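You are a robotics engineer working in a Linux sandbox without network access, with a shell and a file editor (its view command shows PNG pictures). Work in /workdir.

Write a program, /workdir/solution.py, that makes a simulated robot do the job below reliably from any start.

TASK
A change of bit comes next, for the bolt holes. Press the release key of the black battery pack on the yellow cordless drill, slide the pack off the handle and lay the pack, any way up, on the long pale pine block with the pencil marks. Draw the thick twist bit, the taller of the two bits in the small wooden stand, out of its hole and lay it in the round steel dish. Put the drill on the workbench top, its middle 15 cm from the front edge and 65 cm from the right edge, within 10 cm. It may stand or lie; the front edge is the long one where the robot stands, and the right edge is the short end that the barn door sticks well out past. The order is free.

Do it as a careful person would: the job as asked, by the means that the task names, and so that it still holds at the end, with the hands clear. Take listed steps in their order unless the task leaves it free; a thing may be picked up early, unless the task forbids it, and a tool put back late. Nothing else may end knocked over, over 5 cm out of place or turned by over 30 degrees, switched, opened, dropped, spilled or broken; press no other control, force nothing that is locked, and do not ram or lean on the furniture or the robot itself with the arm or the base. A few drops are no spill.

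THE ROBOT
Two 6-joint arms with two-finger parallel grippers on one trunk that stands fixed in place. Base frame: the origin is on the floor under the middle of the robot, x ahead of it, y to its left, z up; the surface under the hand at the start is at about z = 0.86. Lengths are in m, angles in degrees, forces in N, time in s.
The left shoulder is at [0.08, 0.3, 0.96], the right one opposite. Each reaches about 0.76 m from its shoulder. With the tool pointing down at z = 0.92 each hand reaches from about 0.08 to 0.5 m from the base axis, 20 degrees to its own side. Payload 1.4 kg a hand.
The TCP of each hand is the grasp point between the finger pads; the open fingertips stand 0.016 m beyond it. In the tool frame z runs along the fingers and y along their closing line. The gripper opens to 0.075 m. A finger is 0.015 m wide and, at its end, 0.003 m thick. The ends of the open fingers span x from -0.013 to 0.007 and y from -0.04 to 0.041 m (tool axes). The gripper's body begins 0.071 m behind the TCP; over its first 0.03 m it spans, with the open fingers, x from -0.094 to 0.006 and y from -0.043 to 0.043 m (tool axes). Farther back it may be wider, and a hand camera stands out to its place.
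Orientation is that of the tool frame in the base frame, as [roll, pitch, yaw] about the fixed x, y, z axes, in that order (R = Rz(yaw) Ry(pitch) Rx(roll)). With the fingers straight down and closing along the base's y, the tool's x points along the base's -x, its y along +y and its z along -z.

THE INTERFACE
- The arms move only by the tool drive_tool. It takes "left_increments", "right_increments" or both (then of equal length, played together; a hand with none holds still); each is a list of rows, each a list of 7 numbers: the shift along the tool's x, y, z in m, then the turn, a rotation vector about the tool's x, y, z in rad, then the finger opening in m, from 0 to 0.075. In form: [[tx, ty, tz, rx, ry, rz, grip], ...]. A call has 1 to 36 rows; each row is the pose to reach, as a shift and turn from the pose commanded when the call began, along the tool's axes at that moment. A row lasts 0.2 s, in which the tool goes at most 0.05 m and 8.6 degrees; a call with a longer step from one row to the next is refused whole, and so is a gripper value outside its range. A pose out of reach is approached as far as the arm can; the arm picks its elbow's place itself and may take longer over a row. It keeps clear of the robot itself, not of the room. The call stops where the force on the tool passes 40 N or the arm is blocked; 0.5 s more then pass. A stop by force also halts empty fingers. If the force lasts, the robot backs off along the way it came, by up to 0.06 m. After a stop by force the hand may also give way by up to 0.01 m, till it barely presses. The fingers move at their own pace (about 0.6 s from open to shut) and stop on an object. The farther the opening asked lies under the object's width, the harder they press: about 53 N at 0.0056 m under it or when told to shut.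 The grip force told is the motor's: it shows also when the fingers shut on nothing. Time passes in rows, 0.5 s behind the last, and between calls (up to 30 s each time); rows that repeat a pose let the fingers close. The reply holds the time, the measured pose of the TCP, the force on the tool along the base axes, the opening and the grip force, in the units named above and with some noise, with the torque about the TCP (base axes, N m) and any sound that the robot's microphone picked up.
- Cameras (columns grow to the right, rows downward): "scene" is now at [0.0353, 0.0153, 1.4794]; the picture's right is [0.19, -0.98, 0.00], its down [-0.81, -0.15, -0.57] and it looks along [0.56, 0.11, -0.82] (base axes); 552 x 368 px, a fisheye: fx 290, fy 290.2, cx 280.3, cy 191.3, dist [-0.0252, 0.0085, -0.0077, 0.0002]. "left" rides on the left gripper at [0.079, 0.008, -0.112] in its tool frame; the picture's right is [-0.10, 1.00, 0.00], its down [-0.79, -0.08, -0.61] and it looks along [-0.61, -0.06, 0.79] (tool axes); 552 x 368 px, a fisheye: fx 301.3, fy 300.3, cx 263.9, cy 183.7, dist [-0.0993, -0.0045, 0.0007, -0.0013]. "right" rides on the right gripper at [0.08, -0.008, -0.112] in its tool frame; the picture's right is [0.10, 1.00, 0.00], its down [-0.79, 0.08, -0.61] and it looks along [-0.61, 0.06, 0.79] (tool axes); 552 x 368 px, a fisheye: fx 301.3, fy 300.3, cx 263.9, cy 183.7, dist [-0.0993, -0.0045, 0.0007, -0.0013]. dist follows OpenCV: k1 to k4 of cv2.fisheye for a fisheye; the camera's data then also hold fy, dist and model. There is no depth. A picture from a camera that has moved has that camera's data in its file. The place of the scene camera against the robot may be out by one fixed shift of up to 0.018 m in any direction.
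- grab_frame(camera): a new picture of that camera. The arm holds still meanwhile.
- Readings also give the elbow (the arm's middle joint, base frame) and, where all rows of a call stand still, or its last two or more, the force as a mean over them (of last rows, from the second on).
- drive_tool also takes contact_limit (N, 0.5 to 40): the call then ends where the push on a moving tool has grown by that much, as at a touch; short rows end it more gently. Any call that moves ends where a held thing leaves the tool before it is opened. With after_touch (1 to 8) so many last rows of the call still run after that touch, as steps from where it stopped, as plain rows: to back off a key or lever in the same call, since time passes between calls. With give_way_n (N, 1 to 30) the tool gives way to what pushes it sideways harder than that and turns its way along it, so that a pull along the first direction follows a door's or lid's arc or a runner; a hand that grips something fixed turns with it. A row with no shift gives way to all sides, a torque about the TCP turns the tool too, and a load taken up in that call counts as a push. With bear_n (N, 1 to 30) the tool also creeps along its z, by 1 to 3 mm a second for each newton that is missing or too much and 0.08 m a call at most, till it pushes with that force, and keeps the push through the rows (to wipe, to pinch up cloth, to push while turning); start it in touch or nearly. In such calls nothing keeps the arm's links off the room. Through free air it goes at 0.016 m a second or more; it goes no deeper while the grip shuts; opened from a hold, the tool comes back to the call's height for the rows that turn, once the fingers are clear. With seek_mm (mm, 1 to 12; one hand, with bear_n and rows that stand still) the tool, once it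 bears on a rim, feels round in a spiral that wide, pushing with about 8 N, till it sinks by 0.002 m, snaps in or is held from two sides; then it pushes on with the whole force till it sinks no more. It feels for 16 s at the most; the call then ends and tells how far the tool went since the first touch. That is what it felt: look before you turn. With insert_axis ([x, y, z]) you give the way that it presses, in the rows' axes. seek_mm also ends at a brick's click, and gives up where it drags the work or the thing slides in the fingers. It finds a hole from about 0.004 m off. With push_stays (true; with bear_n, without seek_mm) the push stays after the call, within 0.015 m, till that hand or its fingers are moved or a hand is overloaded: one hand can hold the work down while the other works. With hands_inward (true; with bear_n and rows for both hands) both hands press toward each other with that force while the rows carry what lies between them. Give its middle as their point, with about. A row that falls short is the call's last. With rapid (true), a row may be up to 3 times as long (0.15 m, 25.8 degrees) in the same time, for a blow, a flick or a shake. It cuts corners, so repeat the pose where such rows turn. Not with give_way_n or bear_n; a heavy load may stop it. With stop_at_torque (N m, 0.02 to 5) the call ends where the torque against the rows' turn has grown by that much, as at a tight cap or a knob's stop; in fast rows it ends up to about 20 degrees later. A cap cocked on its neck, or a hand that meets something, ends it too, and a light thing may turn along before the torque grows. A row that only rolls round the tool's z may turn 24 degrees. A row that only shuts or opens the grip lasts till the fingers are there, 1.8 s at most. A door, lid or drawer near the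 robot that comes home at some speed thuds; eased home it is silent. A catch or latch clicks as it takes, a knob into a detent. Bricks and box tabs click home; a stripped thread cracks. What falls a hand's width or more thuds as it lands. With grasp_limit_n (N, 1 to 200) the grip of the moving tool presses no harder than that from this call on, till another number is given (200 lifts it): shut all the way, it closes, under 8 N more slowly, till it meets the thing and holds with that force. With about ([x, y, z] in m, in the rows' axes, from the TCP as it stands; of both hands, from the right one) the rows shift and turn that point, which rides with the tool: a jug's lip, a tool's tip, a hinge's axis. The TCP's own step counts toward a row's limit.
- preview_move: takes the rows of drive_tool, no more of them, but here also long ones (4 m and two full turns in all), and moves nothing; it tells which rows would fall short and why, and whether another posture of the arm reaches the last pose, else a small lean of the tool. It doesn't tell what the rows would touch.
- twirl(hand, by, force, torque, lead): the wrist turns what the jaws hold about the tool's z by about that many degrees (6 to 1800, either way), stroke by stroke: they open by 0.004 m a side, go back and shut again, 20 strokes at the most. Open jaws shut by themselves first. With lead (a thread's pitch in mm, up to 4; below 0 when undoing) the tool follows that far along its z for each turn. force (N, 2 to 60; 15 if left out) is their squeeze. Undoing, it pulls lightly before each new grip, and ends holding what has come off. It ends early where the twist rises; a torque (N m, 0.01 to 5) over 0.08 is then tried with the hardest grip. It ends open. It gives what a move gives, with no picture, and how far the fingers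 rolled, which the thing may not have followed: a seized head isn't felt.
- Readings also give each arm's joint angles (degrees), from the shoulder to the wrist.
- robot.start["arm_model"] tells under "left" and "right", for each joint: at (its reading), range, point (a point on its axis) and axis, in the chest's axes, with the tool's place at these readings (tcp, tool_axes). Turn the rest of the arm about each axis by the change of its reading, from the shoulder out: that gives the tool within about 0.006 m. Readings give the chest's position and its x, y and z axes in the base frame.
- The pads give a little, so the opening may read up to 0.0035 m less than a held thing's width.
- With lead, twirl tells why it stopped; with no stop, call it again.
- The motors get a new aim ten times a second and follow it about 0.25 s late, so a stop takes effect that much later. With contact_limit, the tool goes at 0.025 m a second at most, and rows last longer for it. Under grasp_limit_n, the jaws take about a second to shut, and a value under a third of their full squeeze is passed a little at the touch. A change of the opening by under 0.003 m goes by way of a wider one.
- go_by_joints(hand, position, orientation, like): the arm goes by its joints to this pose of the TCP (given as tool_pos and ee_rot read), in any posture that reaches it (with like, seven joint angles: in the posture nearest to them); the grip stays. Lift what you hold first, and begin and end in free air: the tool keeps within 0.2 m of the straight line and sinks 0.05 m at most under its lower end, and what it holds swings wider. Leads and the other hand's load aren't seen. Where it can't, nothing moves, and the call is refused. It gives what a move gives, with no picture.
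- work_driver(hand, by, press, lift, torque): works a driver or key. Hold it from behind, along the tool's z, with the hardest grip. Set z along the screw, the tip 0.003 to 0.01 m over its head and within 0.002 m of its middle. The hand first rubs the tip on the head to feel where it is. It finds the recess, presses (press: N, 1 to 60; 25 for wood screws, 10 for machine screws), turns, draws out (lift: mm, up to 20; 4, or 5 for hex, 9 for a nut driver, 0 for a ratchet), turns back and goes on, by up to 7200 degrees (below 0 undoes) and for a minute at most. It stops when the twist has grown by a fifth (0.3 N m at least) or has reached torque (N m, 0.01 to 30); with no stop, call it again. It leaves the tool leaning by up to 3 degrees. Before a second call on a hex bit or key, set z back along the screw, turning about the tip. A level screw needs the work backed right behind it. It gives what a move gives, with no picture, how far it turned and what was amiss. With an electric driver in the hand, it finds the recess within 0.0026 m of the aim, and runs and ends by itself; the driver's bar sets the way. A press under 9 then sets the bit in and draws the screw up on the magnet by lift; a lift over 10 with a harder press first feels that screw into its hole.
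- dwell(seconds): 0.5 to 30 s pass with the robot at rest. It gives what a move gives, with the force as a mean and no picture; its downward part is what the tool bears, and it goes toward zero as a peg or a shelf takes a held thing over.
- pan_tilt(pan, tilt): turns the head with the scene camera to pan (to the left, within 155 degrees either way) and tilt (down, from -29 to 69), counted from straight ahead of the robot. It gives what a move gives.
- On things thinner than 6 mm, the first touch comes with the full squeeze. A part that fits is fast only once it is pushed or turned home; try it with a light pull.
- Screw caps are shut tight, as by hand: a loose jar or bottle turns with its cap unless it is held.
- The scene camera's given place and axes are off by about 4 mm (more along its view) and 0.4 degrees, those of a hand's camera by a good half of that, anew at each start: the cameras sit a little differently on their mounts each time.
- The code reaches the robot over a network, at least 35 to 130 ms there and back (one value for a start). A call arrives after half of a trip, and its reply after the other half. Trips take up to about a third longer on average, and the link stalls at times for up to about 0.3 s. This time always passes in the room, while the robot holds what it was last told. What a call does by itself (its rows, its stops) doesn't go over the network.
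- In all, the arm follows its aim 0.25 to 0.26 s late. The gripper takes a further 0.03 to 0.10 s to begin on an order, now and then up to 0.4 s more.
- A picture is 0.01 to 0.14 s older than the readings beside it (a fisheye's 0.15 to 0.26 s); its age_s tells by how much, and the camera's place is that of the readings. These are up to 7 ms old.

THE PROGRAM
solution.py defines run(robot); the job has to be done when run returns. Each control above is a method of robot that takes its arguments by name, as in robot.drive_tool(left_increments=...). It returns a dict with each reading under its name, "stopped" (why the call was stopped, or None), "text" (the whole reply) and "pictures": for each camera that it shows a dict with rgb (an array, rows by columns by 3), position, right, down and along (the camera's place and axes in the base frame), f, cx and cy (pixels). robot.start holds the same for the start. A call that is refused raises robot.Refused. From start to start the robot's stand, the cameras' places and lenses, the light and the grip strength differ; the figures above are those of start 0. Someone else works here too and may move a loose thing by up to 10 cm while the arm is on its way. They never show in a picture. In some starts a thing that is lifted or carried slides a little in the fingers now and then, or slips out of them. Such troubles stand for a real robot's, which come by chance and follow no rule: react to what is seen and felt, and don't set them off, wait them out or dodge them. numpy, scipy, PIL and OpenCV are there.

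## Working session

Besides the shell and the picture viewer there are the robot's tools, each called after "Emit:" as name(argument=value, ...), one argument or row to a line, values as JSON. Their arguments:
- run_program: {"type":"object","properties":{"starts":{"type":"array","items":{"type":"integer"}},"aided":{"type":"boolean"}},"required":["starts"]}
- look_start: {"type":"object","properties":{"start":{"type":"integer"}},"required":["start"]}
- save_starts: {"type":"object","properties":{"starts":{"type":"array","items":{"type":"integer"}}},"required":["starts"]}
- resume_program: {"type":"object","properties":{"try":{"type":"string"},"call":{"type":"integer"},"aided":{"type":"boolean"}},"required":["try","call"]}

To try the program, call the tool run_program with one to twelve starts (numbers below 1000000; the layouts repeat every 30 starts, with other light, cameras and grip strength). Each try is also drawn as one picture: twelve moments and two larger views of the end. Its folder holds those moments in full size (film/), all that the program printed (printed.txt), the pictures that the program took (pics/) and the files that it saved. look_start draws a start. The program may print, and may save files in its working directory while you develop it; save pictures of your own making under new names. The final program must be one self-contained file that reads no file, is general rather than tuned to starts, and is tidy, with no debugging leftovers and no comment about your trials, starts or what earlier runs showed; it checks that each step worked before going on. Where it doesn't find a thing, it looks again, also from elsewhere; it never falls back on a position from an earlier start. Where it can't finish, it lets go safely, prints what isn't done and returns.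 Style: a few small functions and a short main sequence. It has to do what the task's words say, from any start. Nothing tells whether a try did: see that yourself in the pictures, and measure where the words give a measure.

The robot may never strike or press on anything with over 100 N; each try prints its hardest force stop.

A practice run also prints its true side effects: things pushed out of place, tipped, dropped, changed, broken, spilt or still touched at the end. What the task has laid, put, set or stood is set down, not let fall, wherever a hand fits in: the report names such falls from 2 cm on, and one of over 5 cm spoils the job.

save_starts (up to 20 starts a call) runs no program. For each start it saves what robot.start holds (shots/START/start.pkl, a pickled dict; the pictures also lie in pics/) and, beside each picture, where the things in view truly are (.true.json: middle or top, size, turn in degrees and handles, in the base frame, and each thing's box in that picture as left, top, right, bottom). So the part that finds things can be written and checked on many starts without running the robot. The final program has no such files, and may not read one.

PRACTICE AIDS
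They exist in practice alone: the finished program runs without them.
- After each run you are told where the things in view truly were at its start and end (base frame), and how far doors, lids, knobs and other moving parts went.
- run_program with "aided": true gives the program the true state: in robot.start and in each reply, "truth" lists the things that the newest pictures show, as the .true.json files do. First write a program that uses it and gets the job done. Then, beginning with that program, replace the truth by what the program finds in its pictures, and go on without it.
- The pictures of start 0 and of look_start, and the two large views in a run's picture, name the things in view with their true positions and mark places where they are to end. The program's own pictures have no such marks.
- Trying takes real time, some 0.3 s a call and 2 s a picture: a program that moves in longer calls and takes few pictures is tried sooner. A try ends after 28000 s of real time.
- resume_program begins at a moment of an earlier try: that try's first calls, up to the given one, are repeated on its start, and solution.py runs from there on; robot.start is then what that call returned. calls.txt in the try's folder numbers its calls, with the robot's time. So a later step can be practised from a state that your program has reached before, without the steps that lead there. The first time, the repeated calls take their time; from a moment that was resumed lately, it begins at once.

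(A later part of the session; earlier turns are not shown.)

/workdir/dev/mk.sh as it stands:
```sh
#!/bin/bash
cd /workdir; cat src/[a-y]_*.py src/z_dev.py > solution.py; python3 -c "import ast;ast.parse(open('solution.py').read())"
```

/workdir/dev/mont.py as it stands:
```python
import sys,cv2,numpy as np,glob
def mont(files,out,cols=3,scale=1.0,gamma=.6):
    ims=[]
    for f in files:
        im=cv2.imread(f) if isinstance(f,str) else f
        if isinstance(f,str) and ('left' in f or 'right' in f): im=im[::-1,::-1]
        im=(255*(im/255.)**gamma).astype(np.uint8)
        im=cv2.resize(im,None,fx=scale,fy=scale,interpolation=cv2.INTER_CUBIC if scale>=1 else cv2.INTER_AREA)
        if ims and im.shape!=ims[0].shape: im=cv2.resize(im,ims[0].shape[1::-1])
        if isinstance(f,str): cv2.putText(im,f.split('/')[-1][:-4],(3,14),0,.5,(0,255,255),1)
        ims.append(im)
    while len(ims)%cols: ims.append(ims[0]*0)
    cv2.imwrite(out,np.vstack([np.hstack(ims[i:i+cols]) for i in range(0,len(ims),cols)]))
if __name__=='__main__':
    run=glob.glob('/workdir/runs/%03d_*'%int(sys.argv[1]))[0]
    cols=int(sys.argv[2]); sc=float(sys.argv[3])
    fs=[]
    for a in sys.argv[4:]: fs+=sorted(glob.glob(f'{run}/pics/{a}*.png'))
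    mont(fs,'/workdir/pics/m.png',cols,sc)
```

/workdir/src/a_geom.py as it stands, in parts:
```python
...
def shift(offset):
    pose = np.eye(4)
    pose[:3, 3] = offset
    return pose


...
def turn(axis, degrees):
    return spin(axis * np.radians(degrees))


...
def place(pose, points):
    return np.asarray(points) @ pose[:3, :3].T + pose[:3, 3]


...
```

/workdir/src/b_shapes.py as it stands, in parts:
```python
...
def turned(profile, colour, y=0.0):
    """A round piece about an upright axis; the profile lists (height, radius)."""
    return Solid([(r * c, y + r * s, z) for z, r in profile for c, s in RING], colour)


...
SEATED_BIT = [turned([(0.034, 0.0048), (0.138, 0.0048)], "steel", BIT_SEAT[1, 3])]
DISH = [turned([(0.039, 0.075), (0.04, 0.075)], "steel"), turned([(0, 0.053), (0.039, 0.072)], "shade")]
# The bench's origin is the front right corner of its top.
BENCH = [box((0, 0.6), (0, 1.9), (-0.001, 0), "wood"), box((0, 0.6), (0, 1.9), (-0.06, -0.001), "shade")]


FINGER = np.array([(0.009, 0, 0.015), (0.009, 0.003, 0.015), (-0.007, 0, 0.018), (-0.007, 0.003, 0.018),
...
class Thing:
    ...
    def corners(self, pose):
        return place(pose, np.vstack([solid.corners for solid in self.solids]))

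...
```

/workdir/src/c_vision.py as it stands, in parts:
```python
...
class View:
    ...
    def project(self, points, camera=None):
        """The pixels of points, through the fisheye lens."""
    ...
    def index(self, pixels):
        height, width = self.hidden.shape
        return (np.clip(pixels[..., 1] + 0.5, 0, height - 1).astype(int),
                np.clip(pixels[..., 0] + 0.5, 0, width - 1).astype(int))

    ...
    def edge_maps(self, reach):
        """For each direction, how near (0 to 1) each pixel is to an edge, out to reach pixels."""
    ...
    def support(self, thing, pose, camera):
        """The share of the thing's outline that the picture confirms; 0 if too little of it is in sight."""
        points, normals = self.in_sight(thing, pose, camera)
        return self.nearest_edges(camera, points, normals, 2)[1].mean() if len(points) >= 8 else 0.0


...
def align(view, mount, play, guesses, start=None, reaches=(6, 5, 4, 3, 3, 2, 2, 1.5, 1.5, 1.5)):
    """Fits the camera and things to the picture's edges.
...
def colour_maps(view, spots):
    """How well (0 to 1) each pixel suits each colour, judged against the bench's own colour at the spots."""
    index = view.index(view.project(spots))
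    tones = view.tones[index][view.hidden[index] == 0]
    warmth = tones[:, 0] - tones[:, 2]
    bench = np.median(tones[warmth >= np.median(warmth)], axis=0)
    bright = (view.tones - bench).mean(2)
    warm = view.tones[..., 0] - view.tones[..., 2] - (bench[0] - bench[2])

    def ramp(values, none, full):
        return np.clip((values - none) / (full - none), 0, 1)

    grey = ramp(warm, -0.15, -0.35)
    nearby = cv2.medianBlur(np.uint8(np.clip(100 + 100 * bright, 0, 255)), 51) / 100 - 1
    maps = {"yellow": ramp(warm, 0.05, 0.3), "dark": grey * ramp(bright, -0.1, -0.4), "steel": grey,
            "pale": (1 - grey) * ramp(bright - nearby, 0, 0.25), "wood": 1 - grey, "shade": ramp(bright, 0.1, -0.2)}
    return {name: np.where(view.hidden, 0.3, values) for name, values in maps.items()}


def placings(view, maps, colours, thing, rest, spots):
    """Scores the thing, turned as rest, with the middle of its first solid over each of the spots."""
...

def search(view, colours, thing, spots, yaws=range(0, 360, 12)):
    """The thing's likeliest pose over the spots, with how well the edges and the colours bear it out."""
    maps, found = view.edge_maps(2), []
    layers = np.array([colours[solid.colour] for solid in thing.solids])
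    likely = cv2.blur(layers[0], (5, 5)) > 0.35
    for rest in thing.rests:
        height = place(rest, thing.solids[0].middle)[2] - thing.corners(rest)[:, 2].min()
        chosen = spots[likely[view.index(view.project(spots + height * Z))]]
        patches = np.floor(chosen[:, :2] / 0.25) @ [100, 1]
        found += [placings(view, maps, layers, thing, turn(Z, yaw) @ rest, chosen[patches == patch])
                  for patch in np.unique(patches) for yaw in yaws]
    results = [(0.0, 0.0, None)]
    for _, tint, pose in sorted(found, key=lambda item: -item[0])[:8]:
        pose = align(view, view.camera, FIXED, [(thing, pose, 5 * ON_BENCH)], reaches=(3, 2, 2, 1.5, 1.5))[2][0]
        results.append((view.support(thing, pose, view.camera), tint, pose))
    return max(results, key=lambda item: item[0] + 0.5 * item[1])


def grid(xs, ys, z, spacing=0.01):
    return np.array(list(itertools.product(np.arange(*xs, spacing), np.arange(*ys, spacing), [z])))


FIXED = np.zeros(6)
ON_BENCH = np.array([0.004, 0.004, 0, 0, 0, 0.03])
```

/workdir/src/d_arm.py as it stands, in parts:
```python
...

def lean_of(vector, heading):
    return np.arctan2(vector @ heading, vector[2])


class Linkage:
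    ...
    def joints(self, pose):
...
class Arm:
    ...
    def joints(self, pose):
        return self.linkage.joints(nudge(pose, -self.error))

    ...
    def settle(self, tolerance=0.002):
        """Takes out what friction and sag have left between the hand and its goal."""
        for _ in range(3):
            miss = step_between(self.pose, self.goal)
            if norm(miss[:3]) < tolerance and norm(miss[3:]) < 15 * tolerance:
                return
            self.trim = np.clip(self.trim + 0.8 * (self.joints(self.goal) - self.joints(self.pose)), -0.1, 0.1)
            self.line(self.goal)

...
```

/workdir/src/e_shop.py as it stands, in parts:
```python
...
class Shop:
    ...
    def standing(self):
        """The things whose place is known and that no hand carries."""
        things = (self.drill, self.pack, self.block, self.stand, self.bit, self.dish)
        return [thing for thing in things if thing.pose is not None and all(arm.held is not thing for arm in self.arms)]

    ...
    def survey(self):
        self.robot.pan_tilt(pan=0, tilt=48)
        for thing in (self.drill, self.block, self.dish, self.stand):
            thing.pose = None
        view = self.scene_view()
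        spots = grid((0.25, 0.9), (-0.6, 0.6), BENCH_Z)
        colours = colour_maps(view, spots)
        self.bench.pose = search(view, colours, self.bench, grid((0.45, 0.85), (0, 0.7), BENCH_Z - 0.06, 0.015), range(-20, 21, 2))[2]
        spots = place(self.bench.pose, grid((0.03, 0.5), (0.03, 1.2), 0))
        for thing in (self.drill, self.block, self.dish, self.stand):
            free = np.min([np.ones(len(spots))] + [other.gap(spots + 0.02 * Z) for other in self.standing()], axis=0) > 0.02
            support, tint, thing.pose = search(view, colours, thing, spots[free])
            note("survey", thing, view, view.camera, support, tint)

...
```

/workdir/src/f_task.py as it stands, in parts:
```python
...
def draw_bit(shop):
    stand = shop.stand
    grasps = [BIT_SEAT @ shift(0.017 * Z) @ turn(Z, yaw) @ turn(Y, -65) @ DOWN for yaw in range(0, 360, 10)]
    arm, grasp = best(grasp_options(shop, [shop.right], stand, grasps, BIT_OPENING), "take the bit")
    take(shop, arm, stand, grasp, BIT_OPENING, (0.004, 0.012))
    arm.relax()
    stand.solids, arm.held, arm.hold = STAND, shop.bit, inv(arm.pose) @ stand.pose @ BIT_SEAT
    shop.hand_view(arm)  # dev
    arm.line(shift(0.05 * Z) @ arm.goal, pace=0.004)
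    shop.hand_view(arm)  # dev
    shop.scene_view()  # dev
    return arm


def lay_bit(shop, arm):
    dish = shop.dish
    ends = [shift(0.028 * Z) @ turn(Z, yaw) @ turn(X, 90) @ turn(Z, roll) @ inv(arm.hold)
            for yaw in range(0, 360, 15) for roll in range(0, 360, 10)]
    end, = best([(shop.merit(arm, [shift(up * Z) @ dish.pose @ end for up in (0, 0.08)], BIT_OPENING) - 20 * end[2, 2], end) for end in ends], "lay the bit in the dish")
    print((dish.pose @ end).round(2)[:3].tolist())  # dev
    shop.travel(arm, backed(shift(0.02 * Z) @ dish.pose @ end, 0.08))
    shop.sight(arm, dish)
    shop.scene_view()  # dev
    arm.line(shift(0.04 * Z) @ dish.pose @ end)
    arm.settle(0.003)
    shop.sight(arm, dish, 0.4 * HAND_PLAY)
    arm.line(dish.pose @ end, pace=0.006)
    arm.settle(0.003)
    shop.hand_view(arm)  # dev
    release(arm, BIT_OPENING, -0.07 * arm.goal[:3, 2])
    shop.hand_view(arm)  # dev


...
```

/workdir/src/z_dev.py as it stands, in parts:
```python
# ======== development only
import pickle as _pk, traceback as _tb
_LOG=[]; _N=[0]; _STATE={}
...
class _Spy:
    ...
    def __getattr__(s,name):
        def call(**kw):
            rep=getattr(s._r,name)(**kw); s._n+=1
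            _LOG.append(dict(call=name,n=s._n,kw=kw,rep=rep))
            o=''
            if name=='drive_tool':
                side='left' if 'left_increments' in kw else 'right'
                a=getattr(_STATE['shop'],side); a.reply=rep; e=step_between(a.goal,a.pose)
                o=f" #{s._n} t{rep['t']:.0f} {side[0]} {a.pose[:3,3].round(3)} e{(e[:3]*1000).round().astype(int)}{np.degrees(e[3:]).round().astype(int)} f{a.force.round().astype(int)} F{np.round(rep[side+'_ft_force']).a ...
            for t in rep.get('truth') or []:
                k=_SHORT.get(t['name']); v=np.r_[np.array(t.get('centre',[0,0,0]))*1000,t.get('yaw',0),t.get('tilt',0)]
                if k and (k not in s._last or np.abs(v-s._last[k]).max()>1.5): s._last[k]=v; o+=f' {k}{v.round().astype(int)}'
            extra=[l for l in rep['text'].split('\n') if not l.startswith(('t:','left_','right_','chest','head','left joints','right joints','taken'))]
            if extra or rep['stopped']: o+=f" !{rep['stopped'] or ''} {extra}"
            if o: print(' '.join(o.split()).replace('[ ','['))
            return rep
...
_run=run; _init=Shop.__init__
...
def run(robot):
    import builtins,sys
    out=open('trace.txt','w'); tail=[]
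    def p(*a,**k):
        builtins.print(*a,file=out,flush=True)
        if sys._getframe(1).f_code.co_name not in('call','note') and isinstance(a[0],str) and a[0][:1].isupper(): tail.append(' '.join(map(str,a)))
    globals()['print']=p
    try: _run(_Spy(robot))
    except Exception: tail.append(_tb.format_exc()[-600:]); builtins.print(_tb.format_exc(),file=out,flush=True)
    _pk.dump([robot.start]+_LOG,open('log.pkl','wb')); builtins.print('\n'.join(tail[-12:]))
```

View /workdir/pics/m.png

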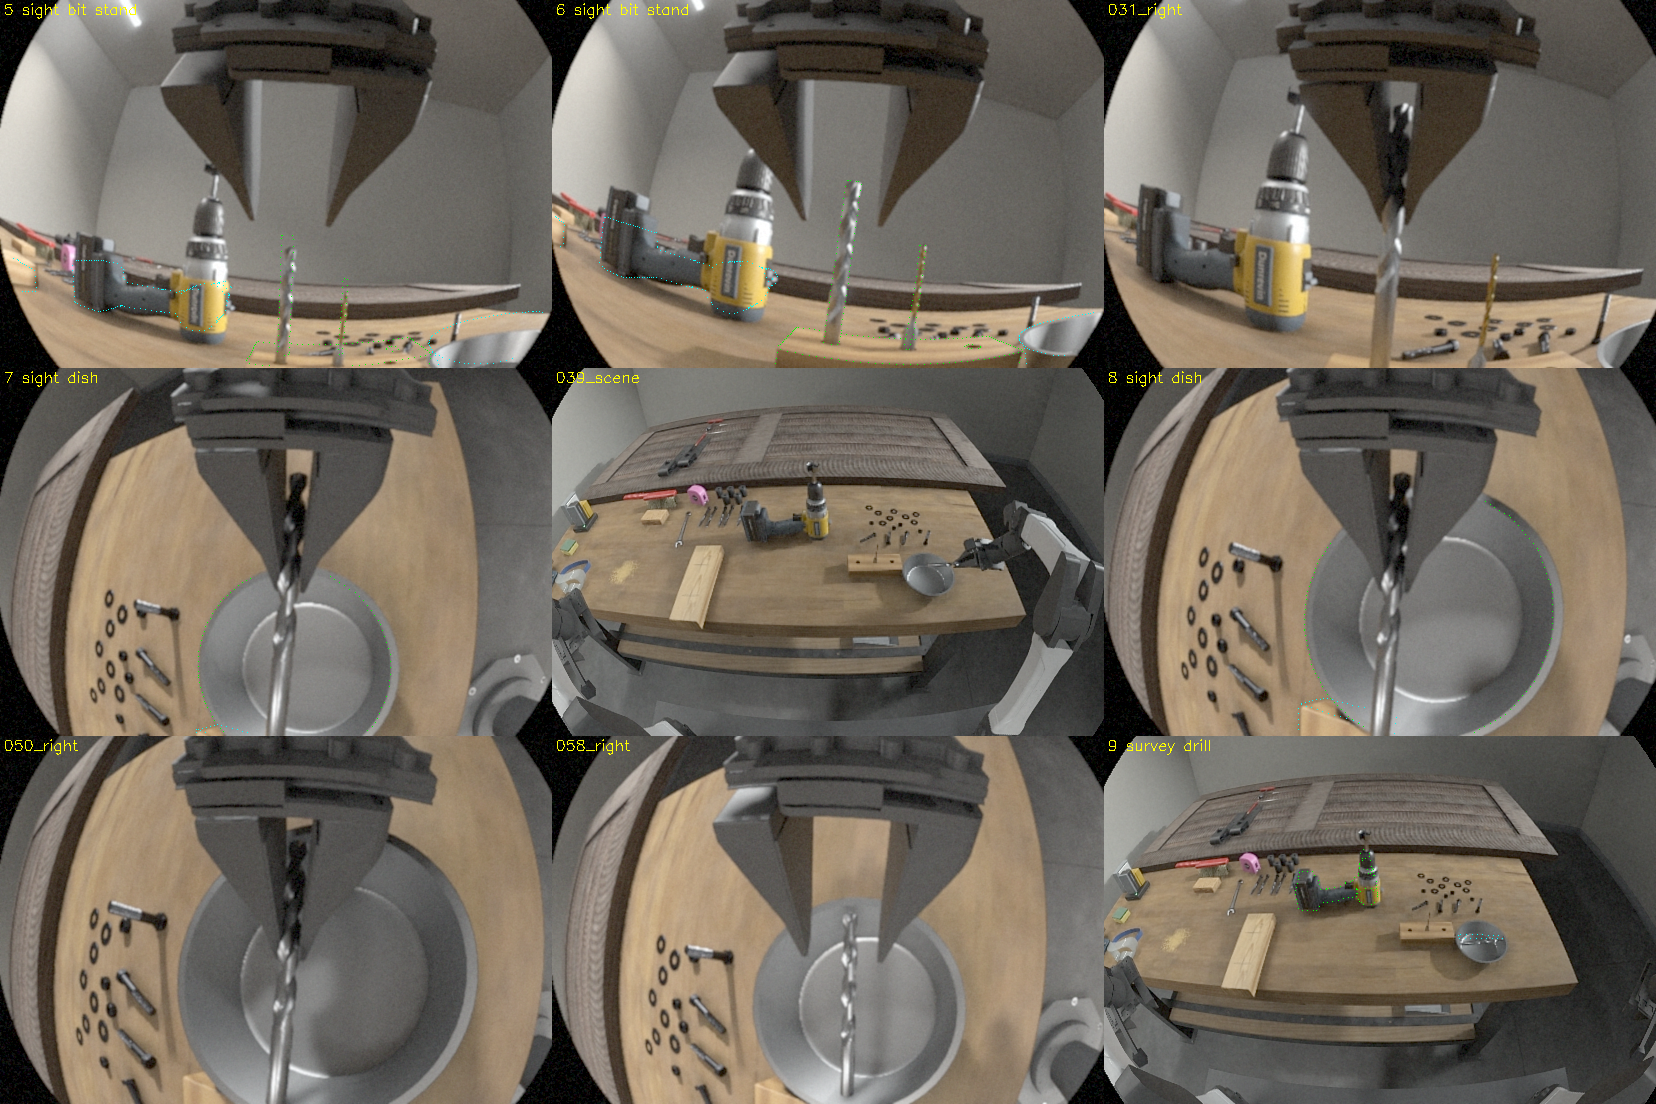

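```bash
cd /workdir; python3 - <<'E'
p='src/b_shapes.py'; s=open(p).read()
s=s.replace('''DISH = [turned([(0.039, 0.075), (0.04, 0.075)], "steel"), turned([(0, 0.053), (0.039, 0.072)], "shade")]''',
'''DISH = [
    turned([(0.04, 0.0705), (0.0405, 0.0705)], "steel"),                       # mouth
    turned([(0.039, 0.075), (0.04, 0.075)], "any"),                            # rim
    turned([(0, 0.053), (0.039, 0.072)], "shade"),
]''')
open(p,'w').write(s)
p='src/c_vision.py'; s=open(p).read()
s=s.replace('''"shade": ramp(bright, 0.1, -0.2)}''','''"shade": ramp(bright, 0.1, -0.2), "any": 0.8}''')
a=s.index('def search('); b=s.index('def grid(')
s=s[:a]+'''def search(view, colours, thing, rest, spots, yaws=range(0, 360, 12)):
    """The likeliest pose of the thing, turned as rest, over the spots; and how well edges and colours bear it out."""
    maps, layers = view.edge_maps(2), np.array([colours[solid.colour] for solid in thing.solids])
    height = place(rest, thing.solids[0].middle)[2] - thing.corners(rest)[:, 2].min()
    spots = spots[cv2.blur(layers[0], (5, 5))[view.index(view.project(spots + height * Z))] > 0.35]
    patches = np.floor(spots[:, :2] / 0.25) @ [100, 1]
    found = [placings(view, maps, layers, thing, turn(Z, yaw) @ rest, spots[patches == patch])
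             for patch in np.unique(patches) for yaw in yaws]
    results = [(0.0, 0.0, None)]
    for _, tint, pose in sorted(found, key=lambda item: -item[0])[:8]:
        pose = align(view, view.camera, FIXED, [(thing, pose, 5 * ON_BENCH)], reaches=(3, 2, 2, 1.5, 1.5))[2][0]
        results.append((view.support(thing, pose, view.camera), tint, pose))
    return max(results, key=lambda item: item[0] + 0.5 * item[1])


'''+s[b:]
open(p,'w').write(s)
p='src/e_shop.py'; s=open(p).read()
s=s.replace("self.bench, grid(","self.bench, np.eye(4), grid(").replace("thing, spots[free])","thing, thing.rests[0], spots[free])")
s=s.replace("(self.drill, self.block, self.dish, self.stand):\n            thing.pose = None","self.standing():\n            thing.pose = None")
open(p,'w').write(s)
p='src/d_arm.py'; s=open(p).read()
s=s.replace("self.joints(self.pose)), -0.1, 0.1)","self.joints(self.pose)), -MOST_TRIM, MOST_TRIM)")
s=s.replace("\n\n\ndef lean_of","\nMOST_TRIM = np.array([0.02, 0.025, 0.025, 0.05, 0.04, 0.04])\n\n\ndef lean_of")
open(p,'w').write(s)
p='src/f_task.py'; s=open(p).read()
s=s.replace("shift(0.017 * Z) @ turn(Z, yaw) @ turn(Y, -65)","shift(0.01 * Z) @ turn(Z, yaw) @ turn(Y, -70)")
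s=s.replace("shift(0.05 * Z) @ arm.goal, pace=0.004","shift(0.065 * Z) @ arm.goal, pace=0.005")
s=s.replace("shift(0.028 * Z) @ turn(Z, yaw) @ turn(X, 90)","shift(0.034 * Z) @ turn(Z, yaw) @ turn(X, 85)")
open(p,'w').write(s)
p='src/z_dev.py'; s=open(p).read()
s=s.replace("import pickle as _pk,","import time as _tm, pickle as _pk,").replace("rep=getattr(s._r,name)(**kw); s._n+=1","t0=_tm.time(); rep=getattr(s._r,name)(**kw); s._n+=1; _STATE[name]=_STATE.get(name,0)+_tm.time()-t0")
s=s.replace("    try: _run(_Spy(robot))","    t0=_tm.time()\n    try: _run(_Spy(robot))").replace("    _pk.dump(","    p('times',round(_tm.time()-t0),round(_tm.process_time()),{k:round(v) for k,v in _STATE.items() if k!='shop'})\n    _pk.dump(")
open(p,'w').write(s)
E
dev/mk.sh
```

```text
(no output)
```

Emit:
run_program(
  starts=[0,8],
  aided=true,
)

```text
start 0: the program ran to its end; ended at 63 s after 35 calls; force stops 0; side effects: twist bit is still touched; picture: runs/014_start0/film.png
truly, at the start (base frame, m): cordless drill middle [0.72, 0.125, 0.918], turned -180.0 degrees; black battery pack middle [0.72, 0.249, 0.924], turned -180.0 degrees; pine test block middle [0.51, 0.39, 0.879], turned -90.0 degrees; 3/8 inch twist bit middle [0.58, -0.062, 0.933], turned 180.0 degrees; steel parts dish middle [0.535, -0.259, 0.88], turned 180.0 degrees; workbench top top [0.695, 0.39, 0.86], turned -180.0 degrees; bit stand middle [0.58, -0.11, 0.877], turned -90.0 degrees; 1/8 inch pilot bit middle [0.58, -0.11, 0.915], turned 180.0 degrees; hex bolt middle [0.682, -0.288, 0.888], turned -163.0 degrees; hex bolt middle [0.702, -0.223, 0.866], turned -109.0 degrees; hex bolt middle [0.703, -0.171, 0.866], turned 83.0 degrees; hex bolt middle [0.702, -0.104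, 0.866], turned -143.0 degrees; hex nut middle [0.751, -0.194, 0.864], turned -134.0 degrees; flat washer middle [0.778, -0.161, 0.861], turned -125.0 degrees; hex nut middle [0.774, -0.122, 0.864], turned -111.0 degrees; flat washer middle [0.804, -0.189, 0.861], turned -136.0 degrees
truly, at the end (base frame, m): cordless drill middle [0.72, 0.125, 0.918], turned -180.0 degrees; black battery pack middle [0.72, 0.249, 0.924], turned -180.0 degrees; pine test block middle [0.51, 0.39, 0.879], turned -90.0 degrees; 3/8 inch twist bit middle [0.53, -0.242, 0.908], turned -154.0 degrees; steel parts dish middle [0.535, -0.259, 0.88], turned 180.0 degrees; workbench top top [0.695, 0.39, 0.86], turned -180.0 degrees; 1/8 inch pilot bit middle [0.578, -0.112, 0.915], turned -179.0 degrees; bit stand middle [0.578, -0.112, 0.877], turned -89.0 degrees; hex bolt middle [0.682, -0.288, 0.888], turned -163.0 degrees; hex bolt middle [0.702, -0.223, 0.866], turned -109.0 degrees; hex bolt middle [0.703, -0.171, 0.866], turned 83.0 degrees; hex bolt middle [0.702, -0.104, 0.866], turned -143.0 degrees; hex nut middle [0.738, -0.282, 0.864], turned 180.0 degrees; hex nut middle [0.751, -0.194, 0.864], turned -134.0 degrees; hex nut middle [0.768, -0.219, 0.864], turned -157.0 degrees; flat washer middle [0.778, -0.161, 0.861], turned -125.0 degrees
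truly, parts that move: black battery pack release key turns from 0 (shut) to 9 (open) degrees: -0 at the start, -0 to -0 on the way, -0 at the end; drill gear slider slides from 0 (shut) to 12 (open) mm: -0 at the start, -0 to -0 on the way, -0 at the end; drill clutch collar turns from 0 (shut) to 240 (open) degrees: 0 at the start, 0 to 0 on the way, 0 at the end; drill chuck turns from 0 (shut) to 360 (open) degrees: 0 at the start, 0 to 0 on the way, 0 at the end; chuck sleeve turns from 0 (shut) to 180 (open) degrees: 0 at the start, 0 to 0 on the way, 0 at the end; drill direction switch slides from -5 (shut) to 5 (open) mm: 5 at the start, 5 to 5 on the way, 5 at the end
Traceback (most recent call last):
  File "solution.py", line 1019, in run
    try: _run(_Spy(robot))
         ~~~~^^^^^^^^^^^^^
  File "solution.py", line 955, in run
    lay_bit(shop, draw_bit(shop))
    ~~~~~~~^^^^^^^^^^^^^^^^^^^^^^
  File "solution.py", line 835, in lay_bit
    shop.sight(arm, dish, 0.4 * HAND_PLAY)
    ~~~~~~~~~~^^^^^^^^^^^^^^^^^^^^^^^^^^^^
  File "solution.py", line 742, in sight
    raise Trouble(f"the {thing.name} is not where it was")
<run_path>.Trouble: the dish is not where it was

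start 8: the program ran to its end; ended at 267 s after 142 calls; force stops 0; side effects: none; picture: runs/014_start8/film.png
truly, at the start (base frame, m): cordless drill middle [0.62, -0.025, 0.918], turned -180.0 degrees; black battery pack middle [0.62, 0.099, 0.924], turned -180.0 degrees; pine test block middle [0.41, 0.24, 0.879], turned -90.0 degrees; 3/8 inch twist bit middle [0.48, -0.212, 0.933], turned 180.0 degrees; steel parts dish middle [0.435, -0.409, 0.88], turned 180.0 degrees; workbench top top [0.595, 0.24, 0.86], turned -180.0 degrees; bit stand middle [0.48, -0.26, 0.877], turned -90.0 degrees; 9/16 inch spanner middle [0.665, 0.395, 0.864], turned -172.0 degrees; hex bolt middle [0.603, -0.321, 0.866], turned 83.0 degrees; hex bolt middle [0.602, -0.254, 0.866], turned -143.0 degrees; hex bolt middle [0.582, -0.438, 0.888], turned -163.0 degrees; hex nut middle [0.651, -0.344, 0.864], turned -134.0 degrees; hex nut middle [0.638, -0.432, 0.864], turned 180.0 degrees; drill gear slider middle [0.62, -0.133, 0.916], slid to -0.0 (shut 0.0, open 0.012); lag screw middle [0.718, 0.327, 0.866], turned -93.0 degrees; hex nut middle [0.668, -0.369, 0.864], turned -157.0 degrees
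truly, at the end (base frame, m): cordless drill middle [0.451, -0.069, 0.918], turned 157.0 degrees; black battery pack middle [0.414, 0.231, 0.954], turned 166.0 degrees; pine test block middle [0.41, 0.24, 0.879], turned -90.0 degrees; 3/8 inch twist bit middle [0.433, -0.409, 0.893], turned -152.0 degrees; steel parts dish middle [0.435, -0.413, 0.88], turned -179.0 degrees; workbench top top [0.595, 0.24, 0.86], turned -180.0 degrees; black battery pack release key middle [0.408, 0.208, 0.999], turned to -0.0 degrees (shut 0.0, open 9.0); 1/8 inch pilot bit middle [0.478, -0.261, 0.915], turned -179.0 degrees; bit stand middle [0.478, -0.261, 0.877], turned -89.0 degrees; hex bolt middle [0.582, -0.438, 0.888], turned -163.0 degrees; safety goggles middle [0.42, 0.84, 0.897], turned -80.0 degrees; chuck sleeve middle [0.423, -0.136, 1.031], turned to 0.0 degrees (shut 0.0, open 180.0); drill chuck middle [0.423, -0.136, 1.03], turned to -0.0 degrees (shut 0.0, open 360.0); 35 mm Forstner bit middle [0.423, -0.136, 1.074], turned 157.0 degrees; drill clutch collar middle [0.423, -0.136, 0.991], turned to 0.0 degrees (shut 0.0, open 240.0)
truly, parts that move: drill gear slider slides from 0 (shut) to 12 (open) mm: -0 at the start, -0 to -0 on the way, -0 at the end; drill clutch collar turns from 0 (shut) to 240 (open) degrees: 0 at the start, 0 to 0 on the way, 0 at the end; drill chuck turns from 0 (shut) to 360 (open) degrees: 0 at the start, 0 to 0 on the way, -0 at the end; chuck sleeve turns from 0 (shut) to 180 (open) degrees: 0 at the start, 0 to 0 on the way, 0 at the end; drill direction switch slides from -5 (shut) to 5 (open) mm: 5 at the start, 5 to 5 on the way, 5 at the end; drill trigger slides from 0 (shut) to 9 (open) mm: -0 at the start, -0 to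 -0 on the way, -0 at the end; black battery pack release key turns from 0 (shut) to 9 (open) degrees: -0 at the start, -0 to 9 on the way, -0 at the end
```

```bash
cd /workdir; cat runs/014_start0/trace.txt | sed -n '9,$p' | grep -v 'survey [pb]\|survey dish' | grep -v '^  ' | cut -c1-150
```

```text
best take the bit 12.5
take bit stand right [[-0.34, 0.0, 0.94, 0.0], [0.0, 1.0, 0.0, 0.05], [-0.94, 0.0, -0.34, 0.08]]
#8 t28 r [0.476 -0.068 0.986] e[2 0 5][0 0 0] f[0 0 0] F[1 1 2] o33.8
[5] sight bit stand [ 0.579 -0.117  0.86 ] [0. 0. 1.] 0.35 [-12  -2  15][ 0.2 -3.8 -0.4]
#11 t33 r [0.53 -0.071 0.962] e[-1 -1 2][0 0 0] f[0 0 0] F[-5 -2 -1] o33.8
[6] sight bit stand [ 0.579 -0.12   0.86 ] [0. 0. 2.] 0.45 [ 2 -1  0][-0.3 -0.1  0.6]
#14 t36 r [0.534 -0.073 0.961] e[-1 0 3][0 0 0] f[0 0 0] F[0 1 1] o33.8
#15 t39 r [0.575 -0.073 0.944] e[-2 -1 1][0 0 0] f[0 0 0] F[-5 0 1] o33.8
#18 t41 r [0.575 -0.072 0.945] e[-2 0 2][0 0 0] f[0 0 0] F[-4 -2 0] o8.6 B[580 -64 933 -180 1]
#19 t42 r [0.575 -0.072 0.945] e[0 0 0][0 0 0] f[0 0 0] F[-1 0 0] o8.6
#22 t47 r [0.573 -0.072 0.994] e[-2 0 -16][-1 2 0] f[0 0 0] F[1 0 -2] o8.6 B[578 -65 981 -180 2] st[578 -112 877 -89 0]
best lay the bit in the dish -9.1
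[[0.13, -0.92, 0.38, 0.53], [-0.96, -0.2, -0.18, -0.25], [0.24, -0.34, -0.91, 0.9]]
#27 t56 r [0.494 -0.237 0.99 ] e[-2 0 0][0 0 0] f[0 0 0] F[-3 -1 -2] o8.6 B[506 -237 978 -151 84]
[7] sight dish [ 0.529 -0.26   0.86 ] [  0.   0. -45.] 0.28 [ 7 -7 20][-2.2  4.   3. ]
#32 t61 r [0.525 -0.249 0.94 ] e[-1 0 3][0 0 0] f[0 0 0] F[0 0 1] o8.6 B[530 -242 910 -154 83]
#33 t62 r [0.526 -0.248 0.939] e[0 1 1][0 0 0] f[0 0 0] F[0 1 2] o8.6 B[530 -242 908 -154 83]
[8] sight dish [ 0.53  -0.258  0.86 ] [  0.   0. -46.] 0.22 [-2 -2 -6][0.1 0.1 0.4]
Traceback (most recent call last):
<run_path>.Trouble: the dish is not where it was

times 109 16 {'drive_tool': 57, 'pan_tilt': 2, 'dwell': 18, 'grab_frame': 17}
```

```bash
cd /workdir; cat runs/014_start8/trace.txt | sed -n '/best lay the bit/,$p' | grep -v 'survey [pb]\|survey dish' | grep -v '^  ' | cut -c1-140 | sed 's/\[0\.[0-9 .-]*\] e/e/'; cd dev; python3 - <<'E'
from mont import *
fs=['../runs/014_start0/n007.png','../runs/014_start0/n008.png','../runs/014_start8/n007.png']+[f'../runs/014_start8/n{k:03d}.png' for k in (13,19,20,21,22,23)]
mont([cv2.imread(f) for f in fs],'../pics/m.png',3,1,1)
E
```

```text
best lay the bit in the dish -10.4
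[[-0.19, -0.93, 0.3, 0.43], [-0.95, 0.1, -0.29, -0.38], [0.24, -0.34, -0.91, 0.89]]
#29 t60 r e[0 1 3][0 0 0] f[0 0 0] F[0 0 1] o7.4 B[412 -377 1000 -86 80]
[7] sight dish [ 0.426 -0.393  0.86 ] [ 0.  0. 26.] 0.52 [ 4 10  6][ 2.3 -0.4 -0.3]
#34 t66 r e[0 3 2][0 0 0] f[0 0 0] F[0 2 1] o7.4 B[434 -409 941 -82 82]
#35 t67 r e[0 0 2][0 0 0] f[0 0 0] F[0 1 0] o7.4 B[434 -412 941 -82 82]
[8] sight dish [ 0.426 -0.393  0.86 ] [ 0.  0. 26.] 0.51 [-1  0  1][0.1 1.2 0. ]
#38 t72 r e[0 -1 2][0 0 0] f[0 0 0] F[0 0 2] o7.4 B[434 -412 900 -90 82] dish[435 -413 880 -179 0]
#41 t74 r e[0 1 -1][0 0 0] f[0 0 0] F[1 0 0] o7.4
#42 t75 r e[0 0 0][0 0 0] f[0 0 0] F[0 0 -1] o34.6 B[433 -409 893 -152 84]
#43 t78 r e[-1 0 -7][0 1 0] f[0 0 0] F[0 -1 -1] o34.6
#46 t84 r e[-1 0 -4][0 1 0] f[0 0 0] F[1 0 0] o34.6
[9] survey drill [ 0.615 -0.012  0.859] [-1.  0. -2.] 0.46 0.66
best move the drill 17.8
place [ 0.    -0.     0.057] [ 0.9  -0.44]
take drill right [[0.26, -0.64, 0.72, -0.0], [-0.94, 0.0, 0.34, 0.02], [-0.22, -0.77, -0.6, 0.04]]
#50 t102 r e[0 1 7][1 0 0] f[0 0 0] F[0 2 2] o68.5
#51 t102 r e[0 0 7][1 0 0] f[0 0 0] F[0 1 1] o68.5
[13] sight drill [ 0.618 -0.01   0.859] [-1.  0. -4.] 0.44 [ 1 -8  0][-3.5 -2.5 -2.3]
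#54 t107 r e[-2 -1 3][0 -1 0] f[0 0 0] F[-4 -3 1] o68.5
#55 t108 r e[1 0 2][0 0 0] f[0 0 0] F[-5 -4 0] o68.5
[14] sight drill [ 0.617 -0.007  0.859] [-1.  0. -4.] 0.42 [ 1 -4 -3][ 0.7 -1.7 -0.1]
#58 t113 r e[2 -2 2][0 0 0] f[0 0 0] F[-4 -4 0] o68.5
#59 t115 r e[0 1 3][0 0 0] f[0 0 0] F[-11 -7 -1] o68.5
#60 t116 r e[1 1 3][0 0 0] f[0 0 0] F[-2 0 1] o68.5
#63 t119 r e[-2 1 -3][-1 1 1] f[0 0 0] F[-1 0 3] o48.6 D[620 -25 918 180 1] P[620 99 924 180 1]
#64 t120 r e[0 1 0][0 0 0] f[0 0 0] F[2 1 0] o48.3
#65 t122 r e[0 1 3][0 0 1] f[0 0 7] F[2 2 -6] o48.3
#66 t127 r e[4 0 -1][-1 1 1] f[0 0 7] F[5 4 -6] o47.7 D[451 -68 918 158 1] P[496 47 924 158 1]
#67 t129 r e[0 0 -2][0 0 0] f[0 0 0] F[3 0 1] o47.7
#68 t130 r e[0 0 0][0 0 0] f[0 0 0] F[1 -1 0] o47.7
#69 t131 r e[4 -1 5][0 -1 0] f[0 0 0] F[1 2 1] o67.5
#70 t133 r e[2 1 -3][0 0 0] f[0 0 0] F[3 3 0] o67.5
#71 t142 r e[143 97 26][-17 13 42] f[0 0 0] F[1 1 0] o67.5
#72 t145 r e[0 -2 1][0 0 0] f[0 0 0] F[1 -1 2] o67.5
[15] survey drill [ 0.445 -0.055  0.859] [ -1.   0. -23.] 0.49 0.66
best take off the pack 5.3
take drill left [[-0.77, 0.0, 0.64, -0.01], [0.0, 1.0, 0.0, 0.12], [-0.64, 0.0, -0.77, 0.12]]
#76 t162 l e[-4 2 -2][0 1 0] f[0 0 0] F[-3 3 -3] o74.9
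[19] sight drill [ 0.447 -0.054  0.859] [ -1.   0. -23.] 0.42 [-7 10 10][-1.  -2.5  0.5]
#79 t166 l e[-5 1 -1][0 0 0] f[0 0 0] F[-3 2 -2] o74.9
#80 t167 l e[0 -1 1][0 0 0] f[0 0 0] F[-5 2 -2] o74.9
[20] sight drill [ 0.45  -0.052  0.859] [ -1.   0. -22.] 0.38 [ 0  0 -3][-0.1 -0.5  0.5]
#83 t171 l e[2 -2 2][0 -1 0] f[0 0 0] F[-3 1 -1] o74.9
#84 t173 l e[-1 -1 2][0 0 0] f[0 0 0] F[-4 2 -1] o74.9
#87 t176 l e[1 -2 3][0 0 0] f[0 0 0] F[-4 2 0] o49.6 ! ['heard: click']
#88 t177 l e[-1 -1 0][0 0 0] f[0 0 0] F[0 1 1] o49.6
take drill right [[0.37, -0.5, 0.78, -0.0], [-0.91, 0.0, 0.42, 0.02], [-0.21, -0.87, -0.45, 0.04]]
#89 t185 r e[-38 -47 186][2 3 -9] f[0 0 0] F[1 -1 0] o67.5
#90 t189 r e[-1 0 4][0 0 0] f[0 0 0] F[-1 2 2] o67.5
[21] sight drill [ 0.45  -0.049  0.859] [ -1.   0. -23.] 0.45 [4 3 4][-1.1  1.3  2.5]
#93 t193 r e[-3 -2 -1][0 0 0] f[0 0 0] F[-3 -2 2] o67.5
#94 t194 r e[0 1 0][0 0 0] f[0 0 0] F[-1 -1 1] o67.5
[22] sight drill [ 0.449 -0.048  0.859] [ -1.   0. -22.] 0.43 [-3 -1 -3][ 0.2 -1.2  0.8]
#97 t198 r e[1 0 2][1 0 0] f[0 0 0] F[-2 -2 1] o67.5
#98 t200 r e[0 0 3][0 0 0] f[0 0 0] F[-3 -3 1] o67.5
#101 t203 r e[-2 1 -2][0 1 0] f[0 0 0] F[-3 -1 0] o50.6
#102 t204 r e[0 0 0][0 0 0] f[0 0 0] F[-1 -1 1] o50.2
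#103 t206 r e[-1 2 -4][0 0 1] f[0 0 -12] F[-3 -1 12] o50.2
#104 t207 l e[0 -1 0][0 0 0] f[0 0 0] F[-1 0 0] o49.6
#105 t208 l e[0 -1 0][0 0 0] f[0 0 2] F[-2 2 -4] o49.6
#106 t210 l e[0 -1 1][0 0 0] f[0 0 5] F[-1 0 -5] o49.6
#107 t211 l e[1 0 0][0 0 0] f[0 0 7] F[-2 0 -9] o49.6
#108 t213 l e[0 -1 0][0 0 0] f[0 0 9] F[-4 2 -13] o49.3
#109 t214 l e[0 0 1][0 0 0] f[0 0 12] F[0 0 -12] o49.3
#110 t215 l e[0 1 22][-1 -1 0] f[0 0 14] F[2 0 -7] o49.3 P[497 47 947 158 2] ! ['heard: pop']
#111 t219 l e[-8 5 3][1 1 0] f[0 0 6] F[-10 5 -12] o49.3 P[489 53 1026 158 1]
best lay the pack on the block 10.0
#114 t223 l e[-7 1 -4][1 3 0] f[0 0 6] F[5 -3 -2] o49.3 P[434 161 991 165 2]
[23] sight pine block [0.407 0.258 0.86 ] [0. 0. 1.] 0.65 [-5  7  0][-0.2 -1.6  0.6]
#119 t228 l e[-7 0 -3][0 2 0] f[0 0 6] F[4 -1 -4] o49.3 P[404 230 972 166 3]
#120 t229 l e[-3 0 -2][0 1 0] f[0 0 6] F[3 -1 -3] o49.3 P[409 230 973 166 2]
#127 t236 l e[1 0 -1][0 0 0] f[0 0 0] F[0 -1 0] o49.3 P[414 230 955 166 1]
#128 t237 l e[0 -1 0][0 0 0] f[0 0 0] F[0 0 -1] o49.3
#129 t238 l e[-1 0 0][0 0 0] f[0 0 0] F[0 -1 0] o74.9
#130 t240 l e[1 -1 -4][0 1 0] f[0 0 0] F[0 0 -3] o74.9
#133 t244 r e[1 -1 3][0 -1 0] f[0 0 0] F[-1 0 0] o50.2
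#134 t245 r e[0 0 0][0 0 0] f[0 0 0] F[1 1 0] o50.2
#135 t246 r e[2 -1 5][0 -1 0] f[0 0 0] F[0 0 1] o68.2
#136 t248 r e[2 2 -2][0 0 0] f[0 0 0] F[2 1 -2] o68.2
#137 t254 l e[1 -1 2][0 0 0] f[0 0 0] F[2 0 3] o74.9
#138 t262 r e[116 67 2][-19 11 36] f[0 0 0] F[-2 2 -3] o68.2
#139 t264 r e[0 -2 0][0 0 0] f[0 0 0] F[2 -1 1] o68.2
[24] survey drill [ 0.446 -0.059  0.859] [ -1.   0. -24.] 0.46 0.68
times 454 49 {'drive_tool': 301, 'pan_tilt': 6, 'dwell': 54, 'grab_frame': 46}
```

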